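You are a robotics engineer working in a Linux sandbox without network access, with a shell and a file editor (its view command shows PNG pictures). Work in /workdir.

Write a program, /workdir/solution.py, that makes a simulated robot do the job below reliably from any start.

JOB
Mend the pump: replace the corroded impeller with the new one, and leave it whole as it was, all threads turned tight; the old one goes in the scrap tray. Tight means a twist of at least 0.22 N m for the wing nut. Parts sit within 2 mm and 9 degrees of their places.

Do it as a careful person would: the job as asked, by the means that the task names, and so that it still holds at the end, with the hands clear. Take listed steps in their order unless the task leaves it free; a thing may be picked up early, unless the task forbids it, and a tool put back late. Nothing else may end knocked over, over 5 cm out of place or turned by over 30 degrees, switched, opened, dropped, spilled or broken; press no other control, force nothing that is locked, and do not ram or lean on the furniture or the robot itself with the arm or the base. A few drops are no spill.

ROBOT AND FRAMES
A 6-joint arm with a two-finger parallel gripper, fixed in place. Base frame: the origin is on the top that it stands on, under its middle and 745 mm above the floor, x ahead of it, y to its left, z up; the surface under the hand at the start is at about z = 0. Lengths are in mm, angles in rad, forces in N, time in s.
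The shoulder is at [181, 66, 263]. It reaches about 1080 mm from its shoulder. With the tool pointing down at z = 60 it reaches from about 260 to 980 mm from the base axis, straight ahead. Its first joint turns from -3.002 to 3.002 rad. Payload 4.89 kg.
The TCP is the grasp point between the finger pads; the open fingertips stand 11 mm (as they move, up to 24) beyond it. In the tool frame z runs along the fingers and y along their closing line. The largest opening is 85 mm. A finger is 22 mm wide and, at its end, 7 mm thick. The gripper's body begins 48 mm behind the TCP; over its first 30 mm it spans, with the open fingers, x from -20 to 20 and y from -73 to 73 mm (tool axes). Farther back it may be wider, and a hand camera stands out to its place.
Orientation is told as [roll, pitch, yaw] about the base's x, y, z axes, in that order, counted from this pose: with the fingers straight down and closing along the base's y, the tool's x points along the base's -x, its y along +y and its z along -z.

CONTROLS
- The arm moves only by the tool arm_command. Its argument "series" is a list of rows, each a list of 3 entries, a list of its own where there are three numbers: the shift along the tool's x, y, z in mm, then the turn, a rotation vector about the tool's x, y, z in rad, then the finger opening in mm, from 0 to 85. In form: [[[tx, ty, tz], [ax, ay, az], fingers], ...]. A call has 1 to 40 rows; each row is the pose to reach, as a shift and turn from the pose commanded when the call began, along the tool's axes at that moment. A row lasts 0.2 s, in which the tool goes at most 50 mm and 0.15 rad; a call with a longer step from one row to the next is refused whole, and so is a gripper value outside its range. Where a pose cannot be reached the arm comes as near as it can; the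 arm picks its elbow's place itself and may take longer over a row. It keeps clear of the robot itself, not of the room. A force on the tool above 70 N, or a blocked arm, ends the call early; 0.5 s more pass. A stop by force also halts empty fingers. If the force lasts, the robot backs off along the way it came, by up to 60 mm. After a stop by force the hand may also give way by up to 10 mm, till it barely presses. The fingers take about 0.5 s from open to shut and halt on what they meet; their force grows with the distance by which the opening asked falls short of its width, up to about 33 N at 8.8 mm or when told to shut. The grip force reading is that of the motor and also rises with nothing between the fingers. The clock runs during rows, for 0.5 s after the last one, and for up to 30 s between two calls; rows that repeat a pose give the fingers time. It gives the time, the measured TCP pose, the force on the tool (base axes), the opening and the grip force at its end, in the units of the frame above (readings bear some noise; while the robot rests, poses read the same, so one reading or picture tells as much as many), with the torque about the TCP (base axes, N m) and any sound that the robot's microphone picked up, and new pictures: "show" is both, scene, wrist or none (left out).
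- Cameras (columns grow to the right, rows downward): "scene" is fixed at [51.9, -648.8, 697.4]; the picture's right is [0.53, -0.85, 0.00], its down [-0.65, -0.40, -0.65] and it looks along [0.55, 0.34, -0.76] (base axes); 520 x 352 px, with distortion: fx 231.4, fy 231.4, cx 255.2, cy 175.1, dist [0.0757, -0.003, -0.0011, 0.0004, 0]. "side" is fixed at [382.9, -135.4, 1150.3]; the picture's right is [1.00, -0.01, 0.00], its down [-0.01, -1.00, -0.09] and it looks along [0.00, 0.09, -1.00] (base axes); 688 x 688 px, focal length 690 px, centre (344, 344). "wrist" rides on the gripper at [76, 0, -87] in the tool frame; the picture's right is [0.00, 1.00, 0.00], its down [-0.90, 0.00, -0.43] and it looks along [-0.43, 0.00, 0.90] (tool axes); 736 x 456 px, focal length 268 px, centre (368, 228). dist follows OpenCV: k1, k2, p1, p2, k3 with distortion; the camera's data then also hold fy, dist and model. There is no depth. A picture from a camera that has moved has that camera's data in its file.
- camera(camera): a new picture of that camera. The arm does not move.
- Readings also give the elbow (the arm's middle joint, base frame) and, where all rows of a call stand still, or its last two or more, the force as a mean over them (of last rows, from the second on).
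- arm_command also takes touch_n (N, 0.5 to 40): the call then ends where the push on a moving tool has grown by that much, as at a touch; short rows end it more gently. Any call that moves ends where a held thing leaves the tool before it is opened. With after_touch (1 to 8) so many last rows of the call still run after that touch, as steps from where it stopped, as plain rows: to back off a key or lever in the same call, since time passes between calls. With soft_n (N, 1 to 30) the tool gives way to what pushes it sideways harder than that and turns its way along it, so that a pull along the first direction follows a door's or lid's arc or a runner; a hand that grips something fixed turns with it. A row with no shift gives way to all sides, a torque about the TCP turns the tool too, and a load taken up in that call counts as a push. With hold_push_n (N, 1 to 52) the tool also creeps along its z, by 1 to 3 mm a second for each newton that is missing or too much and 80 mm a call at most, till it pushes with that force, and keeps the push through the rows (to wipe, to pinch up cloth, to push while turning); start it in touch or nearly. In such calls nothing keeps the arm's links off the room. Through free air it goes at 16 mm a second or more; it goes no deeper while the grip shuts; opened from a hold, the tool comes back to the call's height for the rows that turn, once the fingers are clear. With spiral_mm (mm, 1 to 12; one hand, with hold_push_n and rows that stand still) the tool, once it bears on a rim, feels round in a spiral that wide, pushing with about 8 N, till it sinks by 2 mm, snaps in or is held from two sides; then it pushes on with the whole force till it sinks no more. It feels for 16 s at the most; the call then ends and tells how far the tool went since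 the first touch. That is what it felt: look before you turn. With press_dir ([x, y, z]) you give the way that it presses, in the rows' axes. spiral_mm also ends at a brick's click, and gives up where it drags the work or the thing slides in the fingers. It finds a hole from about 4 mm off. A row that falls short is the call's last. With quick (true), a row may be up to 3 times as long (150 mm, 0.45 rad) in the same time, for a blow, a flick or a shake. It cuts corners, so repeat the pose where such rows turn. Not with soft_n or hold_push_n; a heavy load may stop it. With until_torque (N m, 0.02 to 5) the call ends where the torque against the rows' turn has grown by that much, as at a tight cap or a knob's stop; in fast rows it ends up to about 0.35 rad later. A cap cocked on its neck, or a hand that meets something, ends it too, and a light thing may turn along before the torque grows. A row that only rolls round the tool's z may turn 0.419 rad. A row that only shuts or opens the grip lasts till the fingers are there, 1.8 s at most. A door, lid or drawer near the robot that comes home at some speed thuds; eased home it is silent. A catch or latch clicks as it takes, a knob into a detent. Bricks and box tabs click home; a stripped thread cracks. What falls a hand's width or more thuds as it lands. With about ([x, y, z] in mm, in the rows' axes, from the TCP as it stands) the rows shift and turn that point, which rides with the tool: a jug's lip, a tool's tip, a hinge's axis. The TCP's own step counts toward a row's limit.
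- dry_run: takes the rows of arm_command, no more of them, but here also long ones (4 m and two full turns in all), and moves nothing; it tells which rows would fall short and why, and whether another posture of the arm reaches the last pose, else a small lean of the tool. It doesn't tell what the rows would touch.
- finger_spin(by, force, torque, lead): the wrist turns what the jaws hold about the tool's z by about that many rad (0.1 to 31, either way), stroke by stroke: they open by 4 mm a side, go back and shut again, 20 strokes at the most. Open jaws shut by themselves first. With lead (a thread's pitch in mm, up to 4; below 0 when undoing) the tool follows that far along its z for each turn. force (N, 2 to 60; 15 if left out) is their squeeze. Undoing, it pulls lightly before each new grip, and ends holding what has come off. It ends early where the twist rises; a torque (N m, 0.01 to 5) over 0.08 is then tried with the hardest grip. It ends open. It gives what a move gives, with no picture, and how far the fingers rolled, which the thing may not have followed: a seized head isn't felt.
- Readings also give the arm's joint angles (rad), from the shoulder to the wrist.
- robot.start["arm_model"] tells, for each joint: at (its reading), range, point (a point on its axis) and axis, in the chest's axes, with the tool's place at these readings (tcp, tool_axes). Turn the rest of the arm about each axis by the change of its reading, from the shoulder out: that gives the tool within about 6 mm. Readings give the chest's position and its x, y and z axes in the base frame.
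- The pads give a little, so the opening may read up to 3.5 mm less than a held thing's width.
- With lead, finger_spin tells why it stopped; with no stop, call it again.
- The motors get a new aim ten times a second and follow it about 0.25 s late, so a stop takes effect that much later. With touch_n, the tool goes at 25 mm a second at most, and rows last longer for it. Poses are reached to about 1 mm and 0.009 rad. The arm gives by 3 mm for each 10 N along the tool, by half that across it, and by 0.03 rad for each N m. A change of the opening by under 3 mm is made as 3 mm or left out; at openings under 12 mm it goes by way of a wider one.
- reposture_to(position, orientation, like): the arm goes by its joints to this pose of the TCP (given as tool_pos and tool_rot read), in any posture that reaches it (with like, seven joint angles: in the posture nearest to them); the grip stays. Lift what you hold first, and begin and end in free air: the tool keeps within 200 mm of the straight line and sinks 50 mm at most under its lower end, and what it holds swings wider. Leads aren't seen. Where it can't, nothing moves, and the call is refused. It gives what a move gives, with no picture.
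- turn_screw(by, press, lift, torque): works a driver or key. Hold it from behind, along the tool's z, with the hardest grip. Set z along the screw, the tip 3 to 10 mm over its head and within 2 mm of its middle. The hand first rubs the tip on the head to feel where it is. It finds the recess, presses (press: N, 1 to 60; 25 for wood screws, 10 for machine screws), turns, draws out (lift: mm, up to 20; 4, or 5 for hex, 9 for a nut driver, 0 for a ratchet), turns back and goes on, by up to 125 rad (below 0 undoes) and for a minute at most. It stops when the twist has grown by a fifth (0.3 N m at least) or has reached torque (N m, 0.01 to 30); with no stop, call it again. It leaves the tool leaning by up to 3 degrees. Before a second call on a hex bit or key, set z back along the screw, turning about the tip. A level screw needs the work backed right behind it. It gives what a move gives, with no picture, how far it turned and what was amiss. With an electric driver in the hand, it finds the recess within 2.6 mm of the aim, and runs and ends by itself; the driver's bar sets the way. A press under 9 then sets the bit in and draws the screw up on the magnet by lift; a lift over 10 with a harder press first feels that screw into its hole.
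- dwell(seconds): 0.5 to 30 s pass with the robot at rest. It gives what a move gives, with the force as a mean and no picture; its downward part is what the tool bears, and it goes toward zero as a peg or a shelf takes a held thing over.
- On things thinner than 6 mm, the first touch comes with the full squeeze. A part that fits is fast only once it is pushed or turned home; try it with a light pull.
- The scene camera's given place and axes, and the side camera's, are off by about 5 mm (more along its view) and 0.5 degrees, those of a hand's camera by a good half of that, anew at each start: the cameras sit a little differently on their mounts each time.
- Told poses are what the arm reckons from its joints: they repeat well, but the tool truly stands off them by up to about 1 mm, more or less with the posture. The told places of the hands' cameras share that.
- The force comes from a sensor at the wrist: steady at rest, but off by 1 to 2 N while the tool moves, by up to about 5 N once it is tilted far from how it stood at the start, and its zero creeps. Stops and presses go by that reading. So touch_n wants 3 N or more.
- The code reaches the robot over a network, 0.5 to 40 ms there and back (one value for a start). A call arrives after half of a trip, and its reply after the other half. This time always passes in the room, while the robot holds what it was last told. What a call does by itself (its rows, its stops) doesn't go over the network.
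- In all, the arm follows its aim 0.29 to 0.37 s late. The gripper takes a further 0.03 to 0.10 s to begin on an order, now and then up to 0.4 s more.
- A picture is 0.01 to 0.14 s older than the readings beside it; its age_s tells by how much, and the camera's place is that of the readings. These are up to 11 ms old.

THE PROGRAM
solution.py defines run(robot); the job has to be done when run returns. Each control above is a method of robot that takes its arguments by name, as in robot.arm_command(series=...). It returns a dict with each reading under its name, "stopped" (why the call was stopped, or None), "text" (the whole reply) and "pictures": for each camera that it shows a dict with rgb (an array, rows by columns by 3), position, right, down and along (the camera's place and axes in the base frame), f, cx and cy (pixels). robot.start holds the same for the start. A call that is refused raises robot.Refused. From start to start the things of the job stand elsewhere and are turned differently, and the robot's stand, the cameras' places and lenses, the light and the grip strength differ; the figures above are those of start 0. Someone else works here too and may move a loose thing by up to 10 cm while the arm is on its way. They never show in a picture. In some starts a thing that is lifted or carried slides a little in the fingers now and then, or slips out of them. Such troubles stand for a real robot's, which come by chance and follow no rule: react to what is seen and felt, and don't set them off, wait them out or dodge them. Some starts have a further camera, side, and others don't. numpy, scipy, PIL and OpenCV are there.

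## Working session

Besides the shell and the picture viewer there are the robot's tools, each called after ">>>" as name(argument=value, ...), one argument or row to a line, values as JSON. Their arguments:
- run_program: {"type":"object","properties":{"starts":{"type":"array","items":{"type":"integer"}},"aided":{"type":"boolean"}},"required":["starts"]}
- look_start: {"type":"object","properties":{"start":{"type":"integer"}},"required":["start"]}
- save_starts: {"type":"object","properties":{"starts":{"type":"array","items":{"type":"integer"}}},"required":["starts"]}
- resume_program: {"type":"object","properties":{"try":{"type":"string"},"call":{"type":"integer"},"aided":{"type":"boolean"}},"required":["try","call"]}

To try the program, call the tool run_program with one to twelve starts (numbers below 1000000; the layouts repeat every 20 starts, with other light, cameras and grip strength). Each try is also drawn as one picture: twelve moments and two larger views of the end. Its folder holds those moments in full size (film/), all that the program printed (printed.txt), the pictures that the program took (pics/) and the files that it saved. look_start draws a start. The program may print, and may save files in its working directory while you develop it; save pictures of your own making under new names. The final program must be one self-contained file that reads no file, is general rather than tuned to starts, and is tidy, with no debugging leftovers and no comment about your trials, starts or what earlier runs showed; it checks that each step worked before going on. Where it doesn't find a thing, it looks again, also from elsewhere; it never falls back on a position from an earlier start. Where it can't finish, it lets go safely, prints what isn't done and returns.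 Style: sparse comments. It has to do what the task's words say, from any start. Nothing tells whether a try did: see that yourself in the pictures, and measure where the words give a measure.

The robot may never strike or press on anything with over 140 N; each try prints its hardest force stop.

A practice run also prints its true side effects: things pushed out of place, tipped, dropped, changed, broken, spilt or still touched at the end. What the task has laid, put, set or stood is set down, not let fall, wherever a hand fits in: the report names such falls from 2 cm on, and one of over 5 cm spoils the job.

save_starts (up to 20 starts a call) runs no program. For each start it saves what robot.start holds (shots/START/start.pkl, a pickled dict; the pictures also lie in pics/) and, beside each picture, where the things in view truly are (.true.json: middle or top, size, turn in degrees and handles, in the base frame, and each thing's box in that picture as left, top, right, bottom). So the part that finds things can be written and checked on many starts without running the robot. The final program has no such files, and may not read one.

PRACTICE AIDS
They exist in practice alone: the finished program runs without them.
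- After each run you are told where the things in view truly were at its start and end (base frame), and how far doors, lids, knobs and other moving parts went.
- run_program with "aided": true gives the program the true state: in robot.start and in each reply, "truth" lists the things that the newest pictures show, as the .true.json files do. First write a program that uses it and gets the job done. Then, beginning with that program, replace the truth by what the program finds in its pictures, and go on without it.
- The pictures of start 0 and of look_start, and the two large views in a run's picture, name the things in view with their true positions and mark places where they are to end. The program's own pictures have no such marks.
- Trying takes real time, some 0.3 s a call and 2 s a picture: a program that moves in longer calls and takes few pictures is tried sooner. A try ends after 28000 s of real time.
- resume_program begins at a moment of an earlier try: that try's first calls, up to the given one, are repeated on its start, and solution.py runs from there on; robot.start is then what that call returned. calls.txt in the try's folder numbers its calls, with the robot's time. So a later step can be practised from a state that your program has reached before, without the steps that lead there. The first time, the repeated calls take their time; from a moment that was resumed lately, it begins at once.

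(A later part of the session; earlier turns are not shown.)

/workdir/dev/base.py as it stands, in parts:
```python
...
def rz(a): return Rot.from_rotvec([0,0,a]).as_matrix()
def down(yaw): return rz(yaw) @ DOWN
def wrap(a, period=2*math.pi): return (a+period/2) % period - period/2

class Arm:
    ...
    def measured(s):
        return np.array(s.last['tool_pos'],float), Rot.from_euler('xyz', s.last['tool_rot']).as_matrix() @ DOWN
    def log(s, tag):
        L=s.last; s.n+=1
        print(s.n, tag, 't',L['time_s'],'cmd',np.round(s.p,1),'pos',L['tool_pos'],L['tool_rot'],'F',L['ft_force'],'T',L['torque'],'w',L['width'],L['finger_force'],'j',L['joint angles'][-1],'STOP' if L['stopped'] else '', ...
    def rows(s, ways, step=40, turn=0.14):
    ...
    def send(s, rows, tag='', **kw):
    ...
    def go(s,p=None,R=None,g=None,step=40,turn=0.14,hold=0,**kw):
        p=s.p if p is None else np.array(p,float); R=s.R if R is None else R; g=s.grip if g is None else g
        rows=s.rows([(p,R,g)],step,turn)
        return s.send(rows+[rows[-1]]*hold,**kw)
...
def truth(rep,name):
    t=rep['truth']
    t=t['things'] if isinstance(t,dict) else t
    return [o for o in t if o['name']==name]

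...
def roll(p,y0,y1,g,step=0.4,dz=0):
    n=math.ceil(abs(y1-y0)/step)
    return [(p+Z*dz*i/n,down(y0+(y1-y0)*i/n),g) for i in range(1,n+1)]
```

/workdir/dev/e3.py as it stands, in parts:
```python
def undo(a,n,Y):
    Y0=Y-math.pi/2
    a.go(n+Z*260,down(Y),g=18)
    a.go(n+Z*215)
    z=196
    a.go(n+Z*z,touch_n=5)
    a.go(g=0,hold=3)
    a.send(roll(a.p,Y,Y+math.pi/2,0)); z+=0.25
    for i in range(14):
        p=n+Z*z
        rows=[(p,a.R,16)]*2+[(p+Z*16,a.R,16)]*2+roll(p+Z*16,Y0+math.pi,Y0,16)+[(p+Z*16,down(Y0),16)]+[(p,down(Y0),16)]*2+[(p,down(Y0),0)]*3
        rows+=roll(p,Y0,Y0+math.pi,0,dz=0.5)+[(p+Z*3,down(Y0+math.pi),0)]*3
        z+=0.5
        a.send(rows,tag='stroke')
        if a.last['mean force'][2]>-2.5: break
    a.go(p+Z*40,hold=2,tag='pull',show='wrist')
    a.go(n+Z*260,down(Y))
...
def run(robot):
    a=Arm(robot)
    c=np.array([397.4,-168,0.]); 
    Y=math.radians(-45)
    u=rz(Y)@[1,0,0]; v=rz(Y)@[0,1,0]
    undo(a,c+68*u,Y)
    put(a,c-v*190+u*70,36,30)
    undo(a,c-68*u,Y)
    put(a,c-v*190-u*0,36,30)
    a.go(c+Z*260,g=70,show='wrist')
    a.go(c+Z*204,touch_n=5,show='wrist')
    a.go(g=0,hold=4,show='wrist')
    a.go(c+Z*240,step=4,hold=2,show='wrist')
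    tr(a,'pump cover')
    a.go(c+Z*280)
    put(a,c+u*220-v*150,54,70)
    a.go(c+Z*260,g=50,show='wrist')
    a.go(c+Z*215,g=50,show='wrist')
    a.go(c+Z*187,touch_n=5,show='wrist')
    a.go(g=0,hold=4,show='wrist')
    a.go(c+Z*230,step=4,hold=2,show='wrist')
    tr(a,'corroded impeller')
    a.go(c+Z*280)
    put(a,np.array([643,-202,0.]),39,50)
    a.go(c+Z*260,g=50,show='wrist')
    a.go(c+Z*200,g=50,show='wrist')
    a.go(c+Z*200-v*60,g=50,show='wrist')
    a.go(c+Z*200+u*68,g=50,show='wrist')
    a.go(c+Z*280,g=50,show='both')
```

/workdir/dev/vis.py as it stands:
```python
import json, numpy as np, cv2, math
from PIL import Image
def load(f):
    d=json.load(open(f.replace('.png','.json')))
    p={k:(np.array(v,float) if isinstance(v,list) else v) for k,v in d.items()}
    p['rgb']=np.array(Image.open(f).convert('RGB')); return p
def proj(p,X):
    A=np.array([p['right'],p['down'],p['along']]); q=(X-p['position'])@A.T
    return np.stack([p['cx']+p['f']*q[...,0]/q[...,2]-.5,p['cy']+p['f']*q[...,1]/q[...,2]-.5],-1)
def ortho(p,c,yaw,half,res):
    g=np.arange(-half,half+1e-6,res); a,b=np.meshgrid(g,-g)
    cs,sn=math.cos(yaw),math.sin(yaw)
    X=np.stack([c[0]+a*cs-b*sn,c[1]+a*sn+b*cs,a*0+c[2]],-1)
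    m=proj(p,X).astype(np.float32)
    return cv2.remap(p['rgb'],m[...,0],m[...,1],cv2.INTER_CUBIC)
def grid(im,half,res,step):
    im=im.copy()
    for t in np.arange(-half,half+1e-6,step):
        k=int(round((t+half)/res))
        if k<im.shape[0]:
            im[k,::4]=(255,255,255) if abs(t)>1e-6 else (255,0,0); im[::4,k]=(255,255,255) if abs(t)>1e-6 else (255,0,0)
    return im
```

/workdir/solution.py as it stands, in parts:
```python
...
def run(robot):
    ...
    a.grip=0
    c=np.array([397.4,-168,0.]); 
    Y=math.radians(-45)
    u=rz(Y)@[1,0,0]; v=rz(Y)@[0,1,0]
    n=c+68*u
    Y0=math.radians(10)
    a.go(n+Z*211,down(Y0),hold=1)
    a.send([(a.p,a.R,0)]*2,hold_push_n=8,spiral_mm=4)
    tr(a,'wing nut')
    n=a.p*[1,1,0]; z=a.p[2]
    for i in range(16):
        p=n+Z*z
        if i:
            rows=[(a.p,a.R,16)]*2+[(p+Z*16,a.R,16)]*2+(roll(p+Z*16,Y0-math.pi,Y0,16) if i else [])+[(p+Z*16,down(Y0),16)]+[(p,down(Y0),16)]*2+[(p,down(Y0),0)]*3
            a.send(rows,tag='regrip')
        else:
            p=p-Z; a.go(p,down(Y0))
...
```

View /workdir/v/a.png

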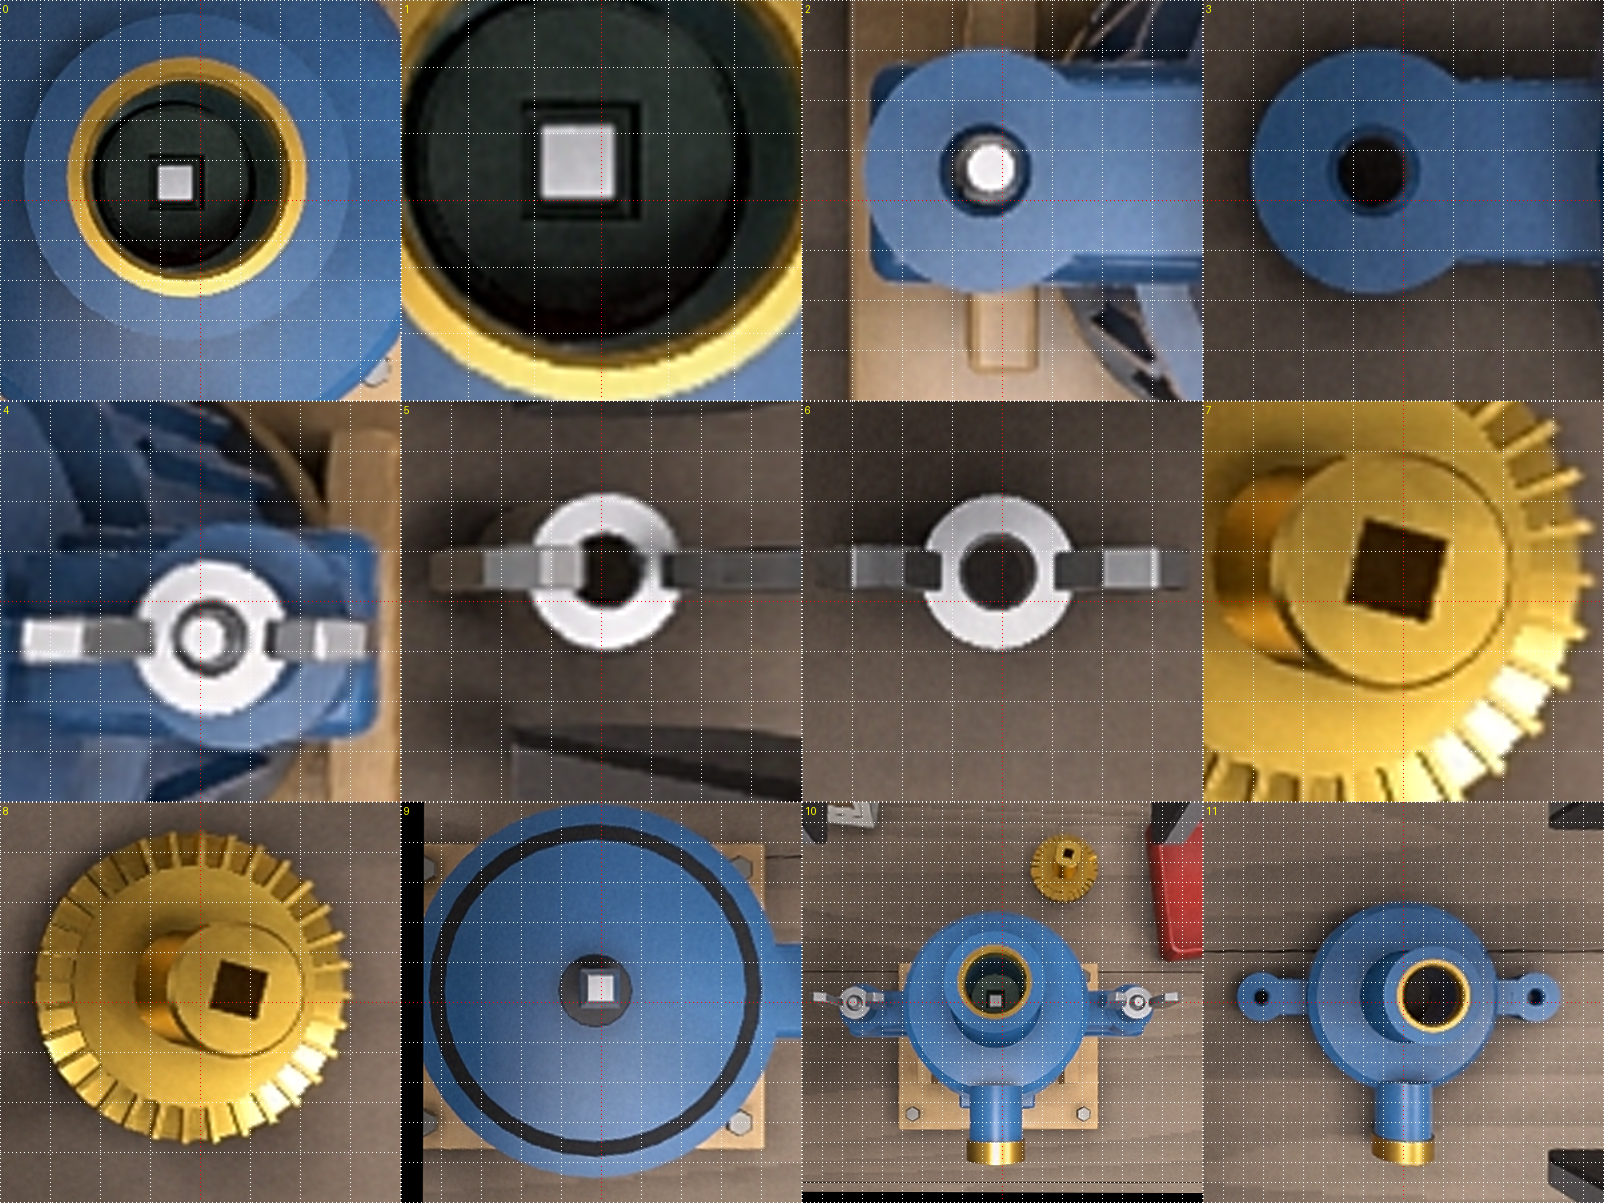

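```bash
cd /workdir
cat > dev/collect.py <<'E'
import json
from PIL import Image
PI=math.pi
class Job:
    def __init__(s,robot):
        s.a=Arm(robot); s.k=0; s.meta=[]
    def shot(s,tag):
        L=s.a.last; p=L['pictures']['wrist']
        name='d%03d_%s'%(s.k,tag); s.k+=1
        Image.fromarray(p['rgb']).save(name+'.png')
        d={k:(v.tolist() if hasattr(v,'tolist') else v) for k,v in p.items() if k!='rgb'}
        d.update(tool_pos=L['tool_pos'],tool_rot=L['tool_rot'],width=L['width'],truth=json.dumps(L['truth']))
        json.dump(d,open(name+'.json','w'))
    def look(s,tag,p,yaw,g=None,**kw):
        s.fly(p,yaw,g,show='wrist',tag=tag,**kw); s.shot(tag)
    def yaw(s):
        y=math.atan2(s.a.R[0,1]*-1,s.a.R[1,1]); j=s.a.last['joint angles']
        return (j[0]-j[-1])+wrap(y-(j[0]-j[-1]))
    def fly(s,p,yaw=None,g=None,**kw):
        a=s.a; y0=s.yaw(); yaw=y0 if yaw is None else yaw; g=a.grip if g is None else g
        p=np.array(p,float)
        n=max(1,math.ceil(np.linalg.norm(p-a.p)/40),math.ceil(abs(yaw-y0)/0.13))
        rows=[(a.p+(p-a.p)*i/n,down(y0+(yaw-y0)*i/n),g) for i in range(1,n+1)]
        return a.send(rows+[rows[-1]]*kw.pop('hold',0),**kw)
    def cam_over(s,q,z,yaw,ahead=0):
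        return np.array([q[0],q[1],z])+rz(yaw)@[76-ahead,0,0]
    def get(s,name,near):
        t=truth(s.a.last,name)
        if not t:
            s.a.go(show='both'); t=truth(s.a.last,name)
        o=min(t,key=lambda o:np.linalg.norm(np.array(o.get('centre',o.get('top')))[:2]-near[:2]))
        y=math.radians(o['yaw']); q=np.array(o.get('centre',o.get('top')),float)
        if name=='pump cover': q=q+rz(y)@[0,15,0]
        print('    GET',name,q.round(1),o['yaw'],o.get('tilt'),'moved',np.linalg.norm(q[:2]-near[:2]).round(1))
        return q*[1,1,0],y
    def rel(s,name):
        tp=np.array(s.a.last['tool_pos'])
        for o in sorted(truth(s.a.last,name),key=lambda o:np.linalg.norm(np.array(o['centre'])-tp))[:1]:
            q=np.array(o['centre'],float)
            if name=='pump cover': q=q+rz(math.radians(o['yaw']))@[0,15,0]
            print('    HELD',name,(rz(-s.yaw())@(q-tp)).round(1),'dyaw',round(math.degrees(wrap(math.radians(o['yaw'])-s.yaw())),1),'tilt',o['tilt'],'w',s.a.last['width'], 'at',o['centre'])
    def carry(s,name,q,z,yaw):
        s.look('held',s.a.p*[1,1,0]+Z*265,s.yaw()); s.rel(name)
        s.fly(q+Z*265,yaw); s.rel(name)
        s.look('held',q+Z*z,yaw); s.rel(name)
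    def put(s,name,q,z,g,yaw):
        s.carry(name,q,z+15,yaw)
        s.a.go(q+Z*(z-6),touch_n=3,step=2,tag='touch')
        s.a.go(g=g,hold=2)
        s.look('put',q+Z*(z+40),yaw); s.get(name,q)
        s.fly(q+Z*265)
    def undo(s,n):
        a=s.a; Y=s.Y; Y0=Y-PI/2
        s.fly(n+Z*265,Y,18)
        s.look('nut_on',n+Z*222,Y)
        z=196
        a.go(n+Z*z,touch_n=5)
        a.go(g=0,hold=3)
        a.send(roll(a.p,Y,Y+PI/2,0)); z+=0.25
        for i in range(14):
            p=n+Z*z
            rows=[(p,a.R,16)]*2+[(p+Z*16,a.R,16)]*2+roll(p+Z*16,Y0+PI,Y0,16)+[(p+Z*16,down(Y0),16)]+[(p,down(Y0),16)]*2+[(p,down(Y0),0)]*3
            rows+=roll(p,Y0,Y0+PI,0,dz=0.5)
            if i>9: rows+=[(p+Z*3,down(Y0+PI),0)]*3
            z+=0.5
            a.send(rows,tag='stroke')
            if i>9 and a.last['mean force'][2]>-2.5: break
    def screw(s,n):
        a=s.a; Y0=s.Y+math.radians(62)
        a.go(n+Z*211,hold=1)
        a.send([(a.p,a.R,0)]*2,hold_push_n=8,spiral_mm=4,tag='spiral'); s.rel('wing nut')
        z=202
        for i in range(16):
            p=n+Z*z
            if i:
                rows=[(a.p,a.R,16)]*2+[(p+Z*16,a.R,16)]*2+(roll(p+Z*16,Y0-PI,Y0,16) if i else [])+[(p+Z*16,down(Y0),16)]+[(p,down(Y0),16)]*2+[(p,down(Y0),0)]*3
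                a.send(rows,tag='regrip')
            else:
                p=p-Z; a.go(p,down(Y0))
            a.send(roll(p,Y0,Y0-PI,0,dz=-0.5),tag='turn',until_torque=0.15)
            z-=.5
            if a.last['stopped']: break
        y=s.yaw()
        for i in range(16):
            y-=0.07
            a.go(R=down(y),hold=1)
            if a.last['torque'][2]>0.36: break
        a.go(g=18,hold=2)
        s.look('nut_done',n+Z*222,s.yaw()); s.fly(n+Z*265)
    def main(s):
        a=s.a
        T={o['name']:o for o in a.last['truth']}
        nuts=[np.array(o['centre']) for o in a.last['truth'] if o['name']=='wing nut']
        c=s.c=(nuts[0]+nuts[1]+np.array(T['corroded impeller']['centre']))/3*[1,1,0]
        Y=s.Y=math.radians(T['pump cover']['yaw'])
        u=rz(Y)@[1,0,0]; v=rz(Y)@[0,1,0]
        az=math.atan2(c[1],c[0]); j1=az-math.asin(186/np.linalg.norm(c+76*u))
        for d in (0,-1.9,1.9):
            s.look('over',s.cam_over(c,400,az-0.3+d,40),az-0.3+d,85)
        for d,z,ah in ((1.57,250,0),(0.6,300,70),(0,235,10),(-0.7,300,0),(-1.57,250,60)):
            s.look('cal',s.cam_over(c,z,Y+d,ah),Y+d)
        new=np.array(T['new impeller']['centre'])*[1,1,0]; tray=np.array(T['scrap tray inside']['top'])*[1,1,0]
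        def spot(others,r):
            best=None
            for du in range(-60,330,20):
                for dv in range(-200,130,20):
                    q=c+u*du+v*dv
                    if np.linalg.norm(q-c)<r or not 380<np.linalg.norm(q)<850: continue
                    sc=min([np.linalg.norm(q-o) for o in others]+[170])-0.1*np.linalg.norm(q-c)
                    if best is None or sc>best[0]: best=(sc,q)
            return best[1]
        qc=spot([new,tray],230); q1=spot([new,tray,qc],200); q2=spot([new,tray,qc,q1],200)
        s.undo(c+68*u); s.put('wing nut',q1,36,24,Y)
        s.undo(c-68*u); s.put('wing nut',q2,36,24,Y)
        s.fly(c+Z*265,Y,64); s.look('cover_on',c+Z*240,Y)
        a.go(c+Z*204); a.go(g=0,hold=3,show='wrist'); s.shot('cover_grip')
        a.go(c+Z*234,step=6); s.put('pump cover',qc,54,64,Y)
        s.look('over2',s.cam_over(c,330,Y,-40),Y,50)
        s.look('old_on',c+Z*222,Y,50)
        a.go(c+Z*187); a.go(g=0,hold=3,show='wrist'); s.shot('old_grip')
        a.go(c+Z*217,step=6); s.fly(c+Z*265)
        s.look('tray',s.cam_over(tray,265,Y,20),Y); tray,_=s.get('scrap tray inside',tray)
        s.put('corroded impeller',tray,39.5,44,Y)
        s.look('bare',s.cam_over(c,240,Y,20),Y,50); s.fly(a.p*[1,1,0]+Z*265)
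        s.look('new_far',s.cam_over(new,265,Y,30),Y); new,ny=s.get('new impeller',new)
        away=math.atan2(*(c-new)[1::-1]); gy=Y+np.clip(wrap(away-Y),-1.6,1.6)
        s.fly(new+Z*265,gy)
        s.look('new_near',s.cam_over(new,75,gy,60),gy); new,ny=s.get('new impeller',new)
        s.look('new_near',new+Z*60,gy); new,ny=s.get('new impeller',new)
        a.go(new+Z*35.5); a.go(g=0,hold=3,show='wrist'); s.shot('new_grip')
        s.carry('new impeller',c,216,Y+wrap(gy-ny,PI/2))
        a.go(c+Z*183,touch_n=4,step=2,tag='insert'); s.rel('new impeller')
        a.go(g=44,hold=2); s.look('new_on',c+Z*222,s.yaw()); s.fly(c+Z*265)
        s.look('cover_far',s.cam_over(qc,265,Y,30),Y,64); qc,cy=s.get('pump cover',qc)
        cy=Y+wrap(cy-Y)
        s.look('cover_near',s.cam_over(qc,110,cy,50),cy); qc,_=s.get('pump cover',qc)
        s.look('cover_near',qc+Z*90,cy); qc,_=s.get('pump cover',qc)
        a.go(qc+Z*54); a.go(g=0,hold=3,show='wrist'); s.shot('cover_grip')
        s.carry('pump cover',c,234,Y)
        a.go(c+Z*198,touch_n=6,step=2,tag='cover'); s.rel('pump cover')
        a.go(g=64,hold=2); s.look('cover_on',c+Z*240,Y); s.fly(c+Z*265)
        for q,n in ((q2,c-68*u),(q1,c+68*u)):
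            s.look('nut_far',s.cam_over(q,265,Y,30),Y,24); q,ny=s.get('wing nut',q)
            ny=Y+wrap(ny-Y,PI)
            s.look('nut_mid',s.cam_over(q,120,ny,30),ny); q,_=s.get('wing nut',q)
            s.look('nut_near',s.cam_over(q,55,ny,10),ny); q,_=s.get('wing nut',q)
            s.look('nut_near',q+Z*55,ny); q,_=s.get('wing nut',q)
            a.go(q+Z*36); a.go(g=0,hold=3,show='wrist'); s.shot('nut_grip')
            s.carry('wing nut',n,218,Y+math.radians(62))
            s.screw(n)
        s.look('end',s.cam_over(c,330,Y,0),Y,85)
def run(robot):
    Job(robot).main()
E
cat dev/base.py dev/collect.py > solution.py
```

```text
(no output)
```

>>> run_program(
  starts=[12,15],
  aided=true,
)

```text
start 12: the program crashed; ended at 164 s after 48 calls; force stops 0; side effects: none; picture: runs/011_start12/film.png
truly, at the start (base frame, mm): new impeller middle [450.0, -135.0, 13.0], turned -66.0 degrees; pump cover middle [281.0, -144.0, 176.0], turned -45.0 degrees; wing nut middle [243.0, -85.0, 171.0], turned -45.0 degrees; wing nut middle [339.0, -181.0, 171.0], turned -45.0 degrees; corroded impeller middle [291.0, -133.0, 165.0], turned -45.0 degrees; scrap tray inside top [542.0, -285.0, 4.0], turned 168.0 degrees
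truly, at the end (base frame, mm): new impeller middle [450.0, -135.0, 13.0], turned -66.0 degrees; pump cover middle [281.0, -144.0, 176.0], turned -45.0 degrees; wing nut middle [243.0, -85.0, 171.0], turned -45.0 degrees; wing nut middle [404.0, -387.0, 11.0], turned -45.0 degrees; corroded impeller middle [291.0, -133.0, 165.0], turned -45.0 degrees; scrap tray inside top [542.0, -285.0, 4.0], turned 168.0 degrees
t of reach, approached as far as the arm can': 'row 5 (row 5: joint 6 at its end (1 is at the shoulder); short by 1.0 mm and 0.384 rad)'}
43 stroke t 155.6 cmd [242.9 -84.9 199.2] pos [238.1, -87.5, 309.4] [-0.017, 0.003, 2.005] F [0.4, -0.2, -0.2] T [0.03, 0.07, 0.0] w 16.0 0.1 j 3.051   {'out of reach, approached as far as the arm can': 'row 5 (row 5: joint 6 at its end (1 is at the shoulder); short by 1.0 mm and 0.384 rad)'}
44 stroke t 157.2 cmd [242.9 -84.9 199.8] pos [237.6, -88.2, 325.3] [-0.014, -0.004, 1.99] F [0.8, 0.5, 0.2] T [-0.06, 0.12, -0.01] w 16.0 0.1 j 3.068   {'out of reach, approached as far as the arm can': 'row 5 (row 5: joint 6 at its end (1 is at the shoulder); short by 1.0 mm and 0.384 rad)'}
45 stroke t 158.9 cmd [242.9 -84.9 200.2] pos [236.1, -87.9, 341.3] [-0.019, -0.003, 1.972] F [0.8, 0.2, 0.5] T [-0.01, 0.11, -0.01] w 16.0 0.1 j 3.065   {'out of reach, approached as far as the arm can': 'row 5 (row 5: joint 6 at its end (1 is at the shoulder); short by 1.0 mm and 0.384 rad)'}
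46 stroke t 160.6 cmd [242.9 -84.9 200.8] pos [234.4, -88.7, 357.5] [-0.019, -0.002, 1.963] F [0.2, 0.5, 0.3] T [-0.05, 0.05, -0.01] w 16.0 0.1 j 3.061   {'out of reach, approached as far as the arm can': 'row 5 (row 5: joint 6 at its end (1 is at the shoulder); short by 1.0 mm and 0.384 rad)'}
47 stroke t 162.3 cmd [242.9 -84.9 201.2] pos [233.6, -89.5, 373.9] [-0.028, -0.002, 1.946] F [0.4, 0.1, 0.6] T [-0.01, 0.07, -0.01] w 16.0 0.1 j 3.06   {'out of reach, approached as far as the arm can': 'row 5 (row 5: joint 6 at its end (1 is at the shoulder); short by 1.0 mm and 0.384 rad)'}
48 stroke t 163.9 cmd [242.9 -84.9 204.2] pos [232.3, -89.5, 389.3] [-0.026, 0.0, 1.928] F [0.2, 0.2, 0.3] T [-0.01, 0.03, -0.01] w 16.0 0.1 j 3.067   {'out of reach, approached as far as the arm can': 'row 5 (row 5: joint 6 at its end (1 is at the shoulder); short by 1.0 mm and 0.384 rad)'}
Traceback (most recent call last):
  File "solution.py", line 212, in run
    Job(robot).main()
    ~~~~~~~~~~~~~~~^^
  File "solution.py", line 173, in main
    s.undo(c-68*u); s.put('wing nut',q2,36,24,Y)
    ~~~~~~^^^^^^^^
  File "solution.py", line 126, in undo
    if i>9 and a.last['mean force'][2]>-2.5: break
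               ~~~~~~^^^^^^^^^^^^^^
KeyError: 'mean force'

start 15: the program crashed; ended at 416 s after 153 calls; force stops 9, the hardest at 88 N; side effects: none; picture: runs/011_start15/film.png
truly, at the start (base frame, mm): new impeller middle [126.0, -619.0, 13.0], turned -114.0 degrees; pump cover middle [197.0, -500.0, 176.0], turned -90.0 degrees; wing nut middle [212.0, -432.0, 171.0], turned -90.0 degrees; wing nut middle [212.0, -568.0, 171.0], turned -90.0 degrees; corroded impeller middle [212.0, -500.0, 165.0], turned -90.0 degrees; scrap tray inside top [274.0, -667.0, 4.0], turned 7.0 degrees
truly, at the end (base frame, mm): new impeller middle [126.0, -619.0, 13.0], turned -114.0 degrees; pump cover middle [197.0, -500.0, 176.0], turned -90.0 degrees; wing nut middle [212.0, -432.0, 171.0], turned -146.0 degrees; wing nut middle [62.0, -529.0, 11.0], turned -116.0 degrees; corroded impeller middle [212.0, -500.0, 165.0], turned -90.0 degrees; scrap tray inside top [274.0, -667.0, 4.0], turned 7.0 degrees; scrap tray middle [274.0, -667.0, 14.0], turned 7.0 degrees
, -596.4, 279.9] [-0.002, 0.007, -0.423] F [-0.3, 0.2, 0.1] T [-0.02, -0.03, 0.0] w 0.0 32.7 j -1.096   {'stops so far': '8, the hardest at 88 N'}
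    HELD wing nut [ -87.6  139.6 -108.9] dyaw -118.0 tilt 0 w 0.0 at [212.0, -432.0, 171.0]
149 held t 400.7 cmd [ 212. -568.  218.] pos [223.1, -596.3, 232.8] [0.0, 0.007, -0.423] F [-0.2, 0.5, 0.1] T [-0.03, -0.01, 0.01] w 0.0 33.0 j -1.098   {'stops so far': '8, the hardest at 88 N'}
    HELD wing nut [-86.9 139.9 -61.8] dyaw -118.0 tilt 0 w 0.0 at [212.0, -432.0, 171.0]
150  t 402.1 cmd [ 212. -568.  211.] pos [223.1, -596.0, 226.2] [-0.002, 0.007, -0.423] F [-0.4, 0.1, 0.3] T [0.01, -0.03, -0.01] w 0.0 32.4 j -1.098   {'stops so far': '8, the hardest at 88 N'}
151 spiral t 414.8 cmd [ 212. -568.  211.] pos [223.1, -596.1, 145.9] [-0.002, 0.005, -0.422] F [0.3, 0.5, 0.0] T [-0.05, 0.06, 0.02] w 0.0 32.6 j -1.098   {'mean force': [0.09, 0.35, 0.15], 'stops so far': '8, the hardest at 88 N'}
    HELD wing nut [-77.3 145.2  25.1] dyaw -121.8 tilt 0 w 0.0 at [212.0, -432.0, 171.0]
152  t 415.8 cmd [ 212. -568.  201.] pos [220.2, -593.6, 162.3] [-0.021, -0.014, -0.442] F [-0.3, -1.6, 0.4] T [-0.15, 0.07, -0.01] w 0.0 0.0 j -1.087 STOP stopped in row 2: the force on the tool passed its limit at 70 N (the readings are from after the stop); the commanded pose is now the measured one {'stops so far': '9, the hardest at 88 N', 'stopped in row 2': 'the force on the tool passed its limit at 70 N (the readings are from after the stop); the commanded pose is now the measured one'}
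Traceback (most recent call last):
  File "solution.py", line 212, in run
    Job(robot).main()
    ~~~~~~~~~~~~~~~^^
  File "solution.py", line 209, in main
    s.screw(n)
    ~~~~~~~^^^
  File "solution.py", line 139, in screw
    a.send(roll(p,Y0,Y0-PI,0,dz=-0.5),tag='turn',until_torque=0.15)
    ~~~~~~^^^^^^^^^^^^^^^^^^^^^^^^^^^^^^^^^^^^^^^^^^^^^^^^^^^^^^^^^
  File "solution.py", line 36, in send
    s.last=s.r.arm_command(series=ser,**k)
           ~~~~~~~~~~~~~~~^^^^^^^^^^^^^^^^
Refused: row 1 steps farther than a row can; nothing moved
```

```bash
cd /workdir; ls runs; for r in runs/011* runs/012*; do echo $r; grep -E "GET|HELD|reach|sound|left|leav" $r/printed.txt | cut -c1-140; done
```

```text
002_start0
003_start0
004_start0
005_start0
006_start0
007_start0
008_start0
009_start0
010_start0
011_start12
011_start15
runs/011_start12
    HELD wing nut [ -0.9  -0.4 -24.6] dyaw 0.0 tilt 0 w 4.0 at [339.0, -182.0, 240.0]
    HELD wing nut [ -0.4  -0.6 -25.2] dyaw 0.0 tilt 0 w 4.0 at [403.0, -388.0, 240.0]
    HELD wing nut [ -0.8   0.2 -25.2] dyaw 0.0 tilt 0 w 4.0 at [404.0, -387.0, 26.0]
    GET wing nut [ 404. -387.   11.] -45.0 0 moved 0.6
34 nut_on t 135.8 cmd [242.9 -84.9 222. ] pos [244.1, -85.2, 229.2] [0.002, -0.002, -0.783] F [0.4, -0.3, -0.2] T [0.05, 0.06, 0.01] w 18.0 
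35  t 137.0 cmd [242.9 -84.9 196. ] pos [244.1, -85.2, 229.3] [0.002, -0.002, -0.783] F [0.4, -0.3, 0.2] T [0.05, 0.05, 0.01] w 18.0 0.0 j -
38 stroke t 145.8 cmd [242.9 -84.9 196.8] pos [244.0, -85.3, 229.4] [-0.003, -0.002, -1.527] F [0.4, 0.3, 0.2] T [-0.04, 0.06, 0.0] w 0.0 25
39 stroke t 148.9 cmd [242.9 -84.9 197.2] pos [243.3, -85.9, 245.4] [-0.001, 0.0, 2.058] F [0.3, 0.1, 0.1] T [-0.02, 0.05, -0.01] w 16.0 0.2
40 stroke t 150.6 cmd [242.9 -84.9 197.8] pos [241.9, -85.5, 261.5] [-0.002, 0.002, 2.052] F [0.2, 0.1, -0.4] T [0.0, 0.04, -0.01] w 16.0 0.
41 stroke t 152.2 cmd [242.9 -84.9 198.2] pos [241.2, -86.1, 277.3] [-0.009, 0.002, 2.035] F [0.2, -0.4, 0.4] T [0.07, 0.04, -0.01] w 16.0 0
42 stroke t 153.9 cmd [242.9 -84.9 198.8] pos [239.6, -86.1, 294.0] [-0.009, 0.004, 2.016] F [0.2, 0.2, 0.4] T [-0.03, 0.04, -0.01] w 16.0 0
43 stroke t 155.6 cmd [242.9 -84.9 199.2] pos [238.1, -87.5, 309.4] [-0.017, 0.003, 2.005] F [0.4, -0.2, -0.2] T [0.03, 0.07, 0.0] w 16.0 0.
44 stroke t 157.2 cmd [242.9 -84.9 199.8] pos [237.6, -88.2, 325.3] [-0.014, -0.004, 1.99] F [0.8, 0.5, 0.2] T [-0.06, 0.12, -0.01] w 16.0 0
45 stroke t 158.9 cmd [242.9 -84.9 200.2] pos [236.1, -87.9, 341.3] [-0.019, -0.003, 1.972] F [0.8, 0.2, 0.5] T [-0.01, 0.11, -0.01] w 16.0 
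46 stroke t 160.6 cmd [242.9 -84.9 200.8] pos [234.4, -88.7, 357.5] [-0.019, -0.002, 1.963] F [0.2, 0.5, 0.3] T [-0.05, 0.05, -0.01] w 16.0 
47 stroke t 162.3 cmd [242.9 -84.9 201.2] pos [233.6, -89.5, 373.9] [-0.028, -0.002, 1.946] F [0.4, 0.1, 0.6] T [-0.01, 0.07, -0.01] w 16.0 
48 stroke t 163.9 cmd [242.9 -84.9 204.2] pos [232.3, -89.5, 389.3] [-0.026, 0.0, 1.928] F [0.2, 0.2, 0.3] T [-0.01, 0.03, -0.01] w 16.0 0.1
runs/011_start15
    HELD wing nut [  1.    0.1 -24.7] dyaw 0.0 tilt 0 w 4.0 at [213.0, -568.0, 240.0]
    HELD wing nut [  1.1  -0.  -24.7] dyaw -0.0 tilt 0 w 4.0 at [12.0, -481.0, 240.0]
28 held t 122.8 cmd [  12. -480.   51.] pos [12.1, -480.2, 118.1] [-0.003, 0.001, -1.571] F [-0.1, 0.2, 0.3] T [-0.03, -0.02, 0.01] w 4.0 37
    HELD wing nut [  0.8  -0.1 -25.1] dyaw 0.0 tilt 0 w 4.0 at [12.0, -481.0, 93.0]
29 touch t 124.2 cmd [  12. -480.   30.] pos [12.1, -479.9, 117.0] [-0.003, 0.001, -1.571] F [-0.2, 0.2, 0.4] T [-0.02, -0.04, -0.01] w 4.0 
    GET wing nut [  12. -481.   11.] -90.0 0 moved 1.0
    HELD wing nut [-1.000e-01 -3.000e-01 -1.809e+02] dyaw -90.0 tilt 0 w 0.0 at [212.0, -432.0, 171.0]
    HELD wing nut [-288.   200.4 -181.1] dyaw 0.0 tilt 0 w 0.0 at [212.0, -432.0, 171.0]
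    HELD wing nut [-239.4    0.4 -127.6] dyaw -0.0 tilt 0 w 0.0 at [12.0, -481.0, 11.0]
    GET wing nut [  12. -481.   11.] -90.0 0 moved 239.0
    HELD pump cover [-1.000e-01 -3.000e-01 -1.757e+02] dyaw 0.0 tilt 0 w 0.0 at [197.0, -500.0, 176.0]
    HELD pump cover [-299.2   60.  -176.2] dyaw 0.0 tilt 0 w 0.0 at [197.0, -500.0, 176.0]
    HELD pump cover [-300.2   60.1   19.9] dyaw 0.0 tilt 0 w 0.0 at [197.0, -500.0, 176.0]
    GET pump cover [ 212. -500.  176.] -90.0 0 moved 305.9
    GET scrap tray inside [ 274. -667.    4.] 7.0 None moved 0.0
    HELD corroded impeller [-222.9  -61.8 -187.1] dyaw -0.0 tilt 0 w 0.0 at [212.0, -500.0, 165.0]
    HELD corroded impeller [-167.6  -62.1 -187.5] dyaw 0.0 tilt 0 w 0.0 at [212.0, -500.0, 165.0]
    HELD corroded impeller [-166.8  -62.    23.1] dyaw 0.0 tilt 0 w 0.0 at [212.0, -500.0, 165.0]
    GET corroded impeller [ 212. -500.  165.] -90.0 0 moved 178.1
    GET new impeller [ 126. -619.   13.] -114.0 0 moved 0.0
    GET new impeller [ 126. -619.   13.] -114.0 0 moved 0.0
    GET new impeller [ 126. -619.   13.] -114.0 0 moved 0.0
    HELD new impeller [ 3.000e-01 -0.000e+00 -3.393e+02] dyaw -115.7 tilt 0 w 0.0 at [126.0, -619.0, 13.0]
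    HELD new impeller [  69.8 -129.  -339. ] dyaw -49.7 tilt 0 w 0.0 at [126.0, -619.0, 13.0]
    HELD new impeller [  69.6 -128.9 -290.8] dyaw -49.7 tilt 0 w 0.0 at [126.0, -619.0, 13.0]
    HELD new impeller [  70.1 -128.3 -257.4] dyaw -49.7 tilt 0 w 0.0 at [126.0, -619.0, 13.0]
    GET pump cover [ 212. -500.  176.] -90.0 0 moved 305.9
    GET pump cover [ 212. -500.  176.] -90.0 0 moved 0.0
    GET pump cover [ 212. -500.  176.] -90.0 0 moved 0.0
102 held t 311.6 cmd [ 212.3 -508.1  265. ] pos [211.3, -507.7, 262.2] [-0.004, -0.01, -1.55] F [-0.3, 0.0, 0.0] T [0.01, -0.02, -0.02] w 0.
    HELD pump cover [ -7.7   0.9 -86.2] dyaw -1.2 tilt 0 w 0.0 at [197.0, -500.0, 176.0]
    HELD pump cover [ -0.1  -0.5 -88.8] dyaw 0.0 tilt 0 w 0.0 at [197.0, -500.0, 176.0]
    HELD pump cover [  0.3  -0.1 -58.4] dyaw 0.0 tilt 0 w 0.0 at [197.0, -500.0, 176.0]
    HELD pump cover [  0.4  -0.1 -24.5] dyaw -0.2 tilt 0 w 0.0 at [197.0, -500.0, 176.0]
    GET wing nut [  12. -481.   11.] -90.0 0 moved 239.0
    GET wing nut [  12. -481.   11.] -90.0 0 moved 0.0
    GET wing nut [  12. -481.   11.] -90.0 0 moved 0.0
    GET wing nut [  12. -481.   11.] -90.0 0 moved 0.0
    HELD wing nut [-67.4   1.9 -93.9] dyaw -0.2 tilt 0 w 0.0 at [212.0, -432.0, 171.0]
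    HELD wing nut [  1.2   0.2 -93.6] dyaw -62.0 tilt 0 w 0.0 at [212.0, -432.0, 171.0]
    HELD wing nut [  0.8   0.6 -47.3] dyaw -62.0 tilt 0 w 0.0 at [212.0, -432.0, 171.0]
    HELD wing nut [  3.8  -2.7 -28.5] dyaw -70.5 tilt 0 w 0.0 at [212.0, -432.0, 171.0]
    GET wing nut [  12. -481.   11.] -90.0 0 moved 1.0
142 nut_mid t 388.8 cmd [  12. -527.  120.] pos [18.7, -540.4, 135.4] [0.0, -0.003, -1.505] F [-0.1, 0.5, 0.1] T [-0.06, -0.01, 0.0] w 24.1 
    GET wing nut [  12. -481.   11.] -90.0 0 moved 0.0
    GET wing nut [  12. -481.   11.] -90.0 0 moved 0.0
144 nut_near t 391.5 cmd [  12. -481.   55.] pos [17.4, -522.9, 70.0] [0.0, -0.003, -1.505] F [-0.1, 0.2, -0.5] T [-0.04, 0.0, 0.02] w 24.1 
    GET wing nut [  62. -529.   11.] -116.0 0 moved 69.3
    HELD wing nut [-135.6  141.1 -108.9] dyaw -56.0 tilt 0 w 0.0 at [212.0, -432.0, 171.0]
    HELD wing nut [ -87.6  139.6 -108.9] dyaw -118.0 tilt 0 w 0.0 at [212.0, -432.0, 171.0]
    HELD wing nut [-86.9 139.9 -61.8] dyaw -118.0 tilt 0 w 0.0 at [212.0, -432.0, 171.0]
    HELD wing nut [-77.3 145.2  25.1] dyaw -121.8 tilt 0 w 0.0 at [212.0, -432.0, 171.0]
runs/012*grep: runs/012*/printed.txt: No such file or directory
```

```bash
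cd /workdir; grep -E "reach" runs/011_start12/printed.txt | head -4 | cut -c1-420; grep -E "reach" runs/011_start15/printed.txt | head -3| cut -c1-420; python3 -c "
from PIL import Image
im=Image.open('runs/011_start15/film.png'); print(im.size); im.thumbnail((1400,1400)); im.save('v/a.png')"; ls runs/011_start15/film
```

```text
34 nut_on t 135.8 cmd [242.9 -84.9 222. ] pos [244.1, -85.2, 229.2] [0.002, -0.002, -0.783] F [0.4, -0.3, -0.2] T [0.05, 0.06, 0.01] w 18.0 0.0 j -0.375   {'out of reach, approached as far as the arm can': "row 2 (row 2: the arm would meet the robot's body; short by 7.0 mm and 0.0 rad)"}
35  t 137.0 cmd [242.9 -84.9 196. ] pos [244.1, -85.2, 229.3] [0.002, -0.002, -0.783] F [0.4, -0.3, 0.2] T [0.05, 0.05, 0.01] w 18.0 0.0 j -0.375   {'out of reach, approached as far as the arm can': "row 1 (row 1: the arm would meet the robot's body; short by 26.0 mm and 0.0 rad)"}
38 stroke t 145.8 cmd [242.9 -84.9 196.8] pos [244.0, -85.3, 229.4] [-0.003, -0.002, -1.527] F [0.4, 0.3, 0.2] T [-0.04, 0.06, 0.0] w 0.0 25.2 j 0.379   {'out of reach, approached as far as the arm can': "row 21 (row 21: the arm would meet the robot's body; short by 0.0 mm and 0.349 rad)"}
39 stroke t 148.9 cmd [242.9 -84.9 197.2] pos [243.3, -85.9, 245.4] [-0.001, 0.0, 2.058] F [0.3, 0.1, 0.1] T [-0.02, 0.05, -0.01] w 16.0 0.2 j 3.06   {'out of reach, approached as far as the arm can': 'row 11 (row 11: joint 6 at its end (1 is at the shoulder); short by 1.0 mm and 0.052 rad)'}
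28 held t 122.8 cmd [  12. -480.   51.] pos [12.1, -480.2, 118.1] [-0.003, 0.001, -1.571] F [-0.1, 0.2, 0.3] T [-0.03, -0.02, 0.01] w 4.0 37.1 j -0.379   {'out of reach, approached as far as the arm can': "row 5 (row 5: the arm would meet the robot's body; short by 31.0 mm and 0.0 rad)"}
29 touch t 124.2 cmd [  12. -480.   30.] pos [12.1, -479.9, 117.0] [-0.003, 0.001, -1.571] F [-0.2, 0.2, 0.4] T [-0.02, -0.04, -0.01] w 4.0 37.1 j -0.379   {'out of reach, approached as far as the arm can': "row 2 (row 2: the arm would meet the robot's body; short by 3.0 mm and 0.0 rad)"}
142 nut_mid t 388.8 cmd [  12. -527.  120.] pos [18.7, -540.4, 135.4] [0.0, -0.003, -1.505] F [-0.1, 0.5, 0.1] T [-0.06, -0.01, 0.0] w 24.1 0.2 j -0.393   {'out of reach, approached as far as the arm can': "row 4 (row 4: the arm would meet the robot's body; short by 15.0 mm and 0.0 rad)", 'stops so far': '8, the hardest at 88 N'}
(1280, 1000)
00_0s.png
01_20s.png
02_48s.png
03_68s.png
04_88s.png
05_116s.png
06_144s.png
07_198s.png
08_235s.png
09_279s.png
10_360s.png
11_416s.png
```

View /workdir/v/a.png

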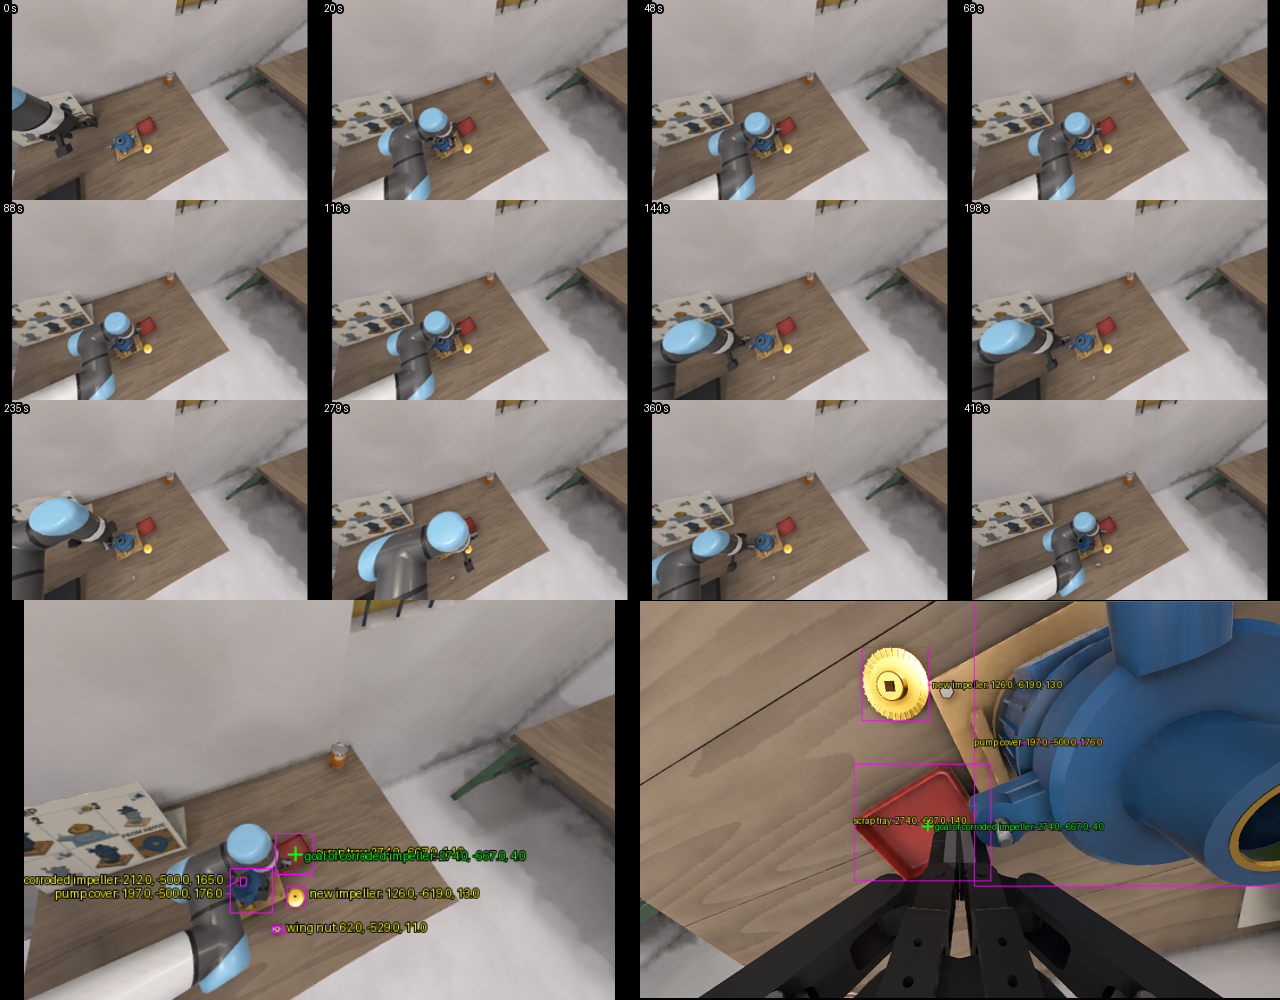

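```bash
cd /workdir; cat > dev/e5.py <<'E'
import time
def dry(a,ways):
    ser=[[ (a.R.T@(np.array(p)-a.p)).tolist(), Rot.from_matrix(a.R.T@R).as_rotvec().tolist(), 20.] for p,R in ways]
    return a.r.dry_run(series=ser)
def run(robot):
    a=Arm(robot)
    nuts=[np.array(o['centre']) for o in a.last['truth'] if o['name']=='wing nut']
    n=min(nuts,key=lambda q:np.linalg.norm(q[:2]))*[1,1,0]
    a.go([420,-250,330],down(-0.8))
    for y in (-0.785,-2.3,0.78):
        r=dry(a,[(n+Z*265,down(y)),(n+Z*194,down(y))])
        print(y,{k:v for k,v in r.items() if k!='text'})
    for z in (30,190):
        print('z',z)
        for az in range(10,-111,-10):
            line=''
            for rr in (250,270,290,320,360,420,500,600,750,900):
                q=rr*np.array([math.cos(math.radians(az)),math.sin(math.radians(az)),0])
                y=math.radians(az)-0.3
                r=dry(a,[(q+Z*300,down(y)),(q+Z*z,down(y))])
                line+='x' if 'short by' in r['text'] else '.'
            print(az,line)
E
cat dev/base.py dev/e5.py > solution.py
```

```text
(no output)
```

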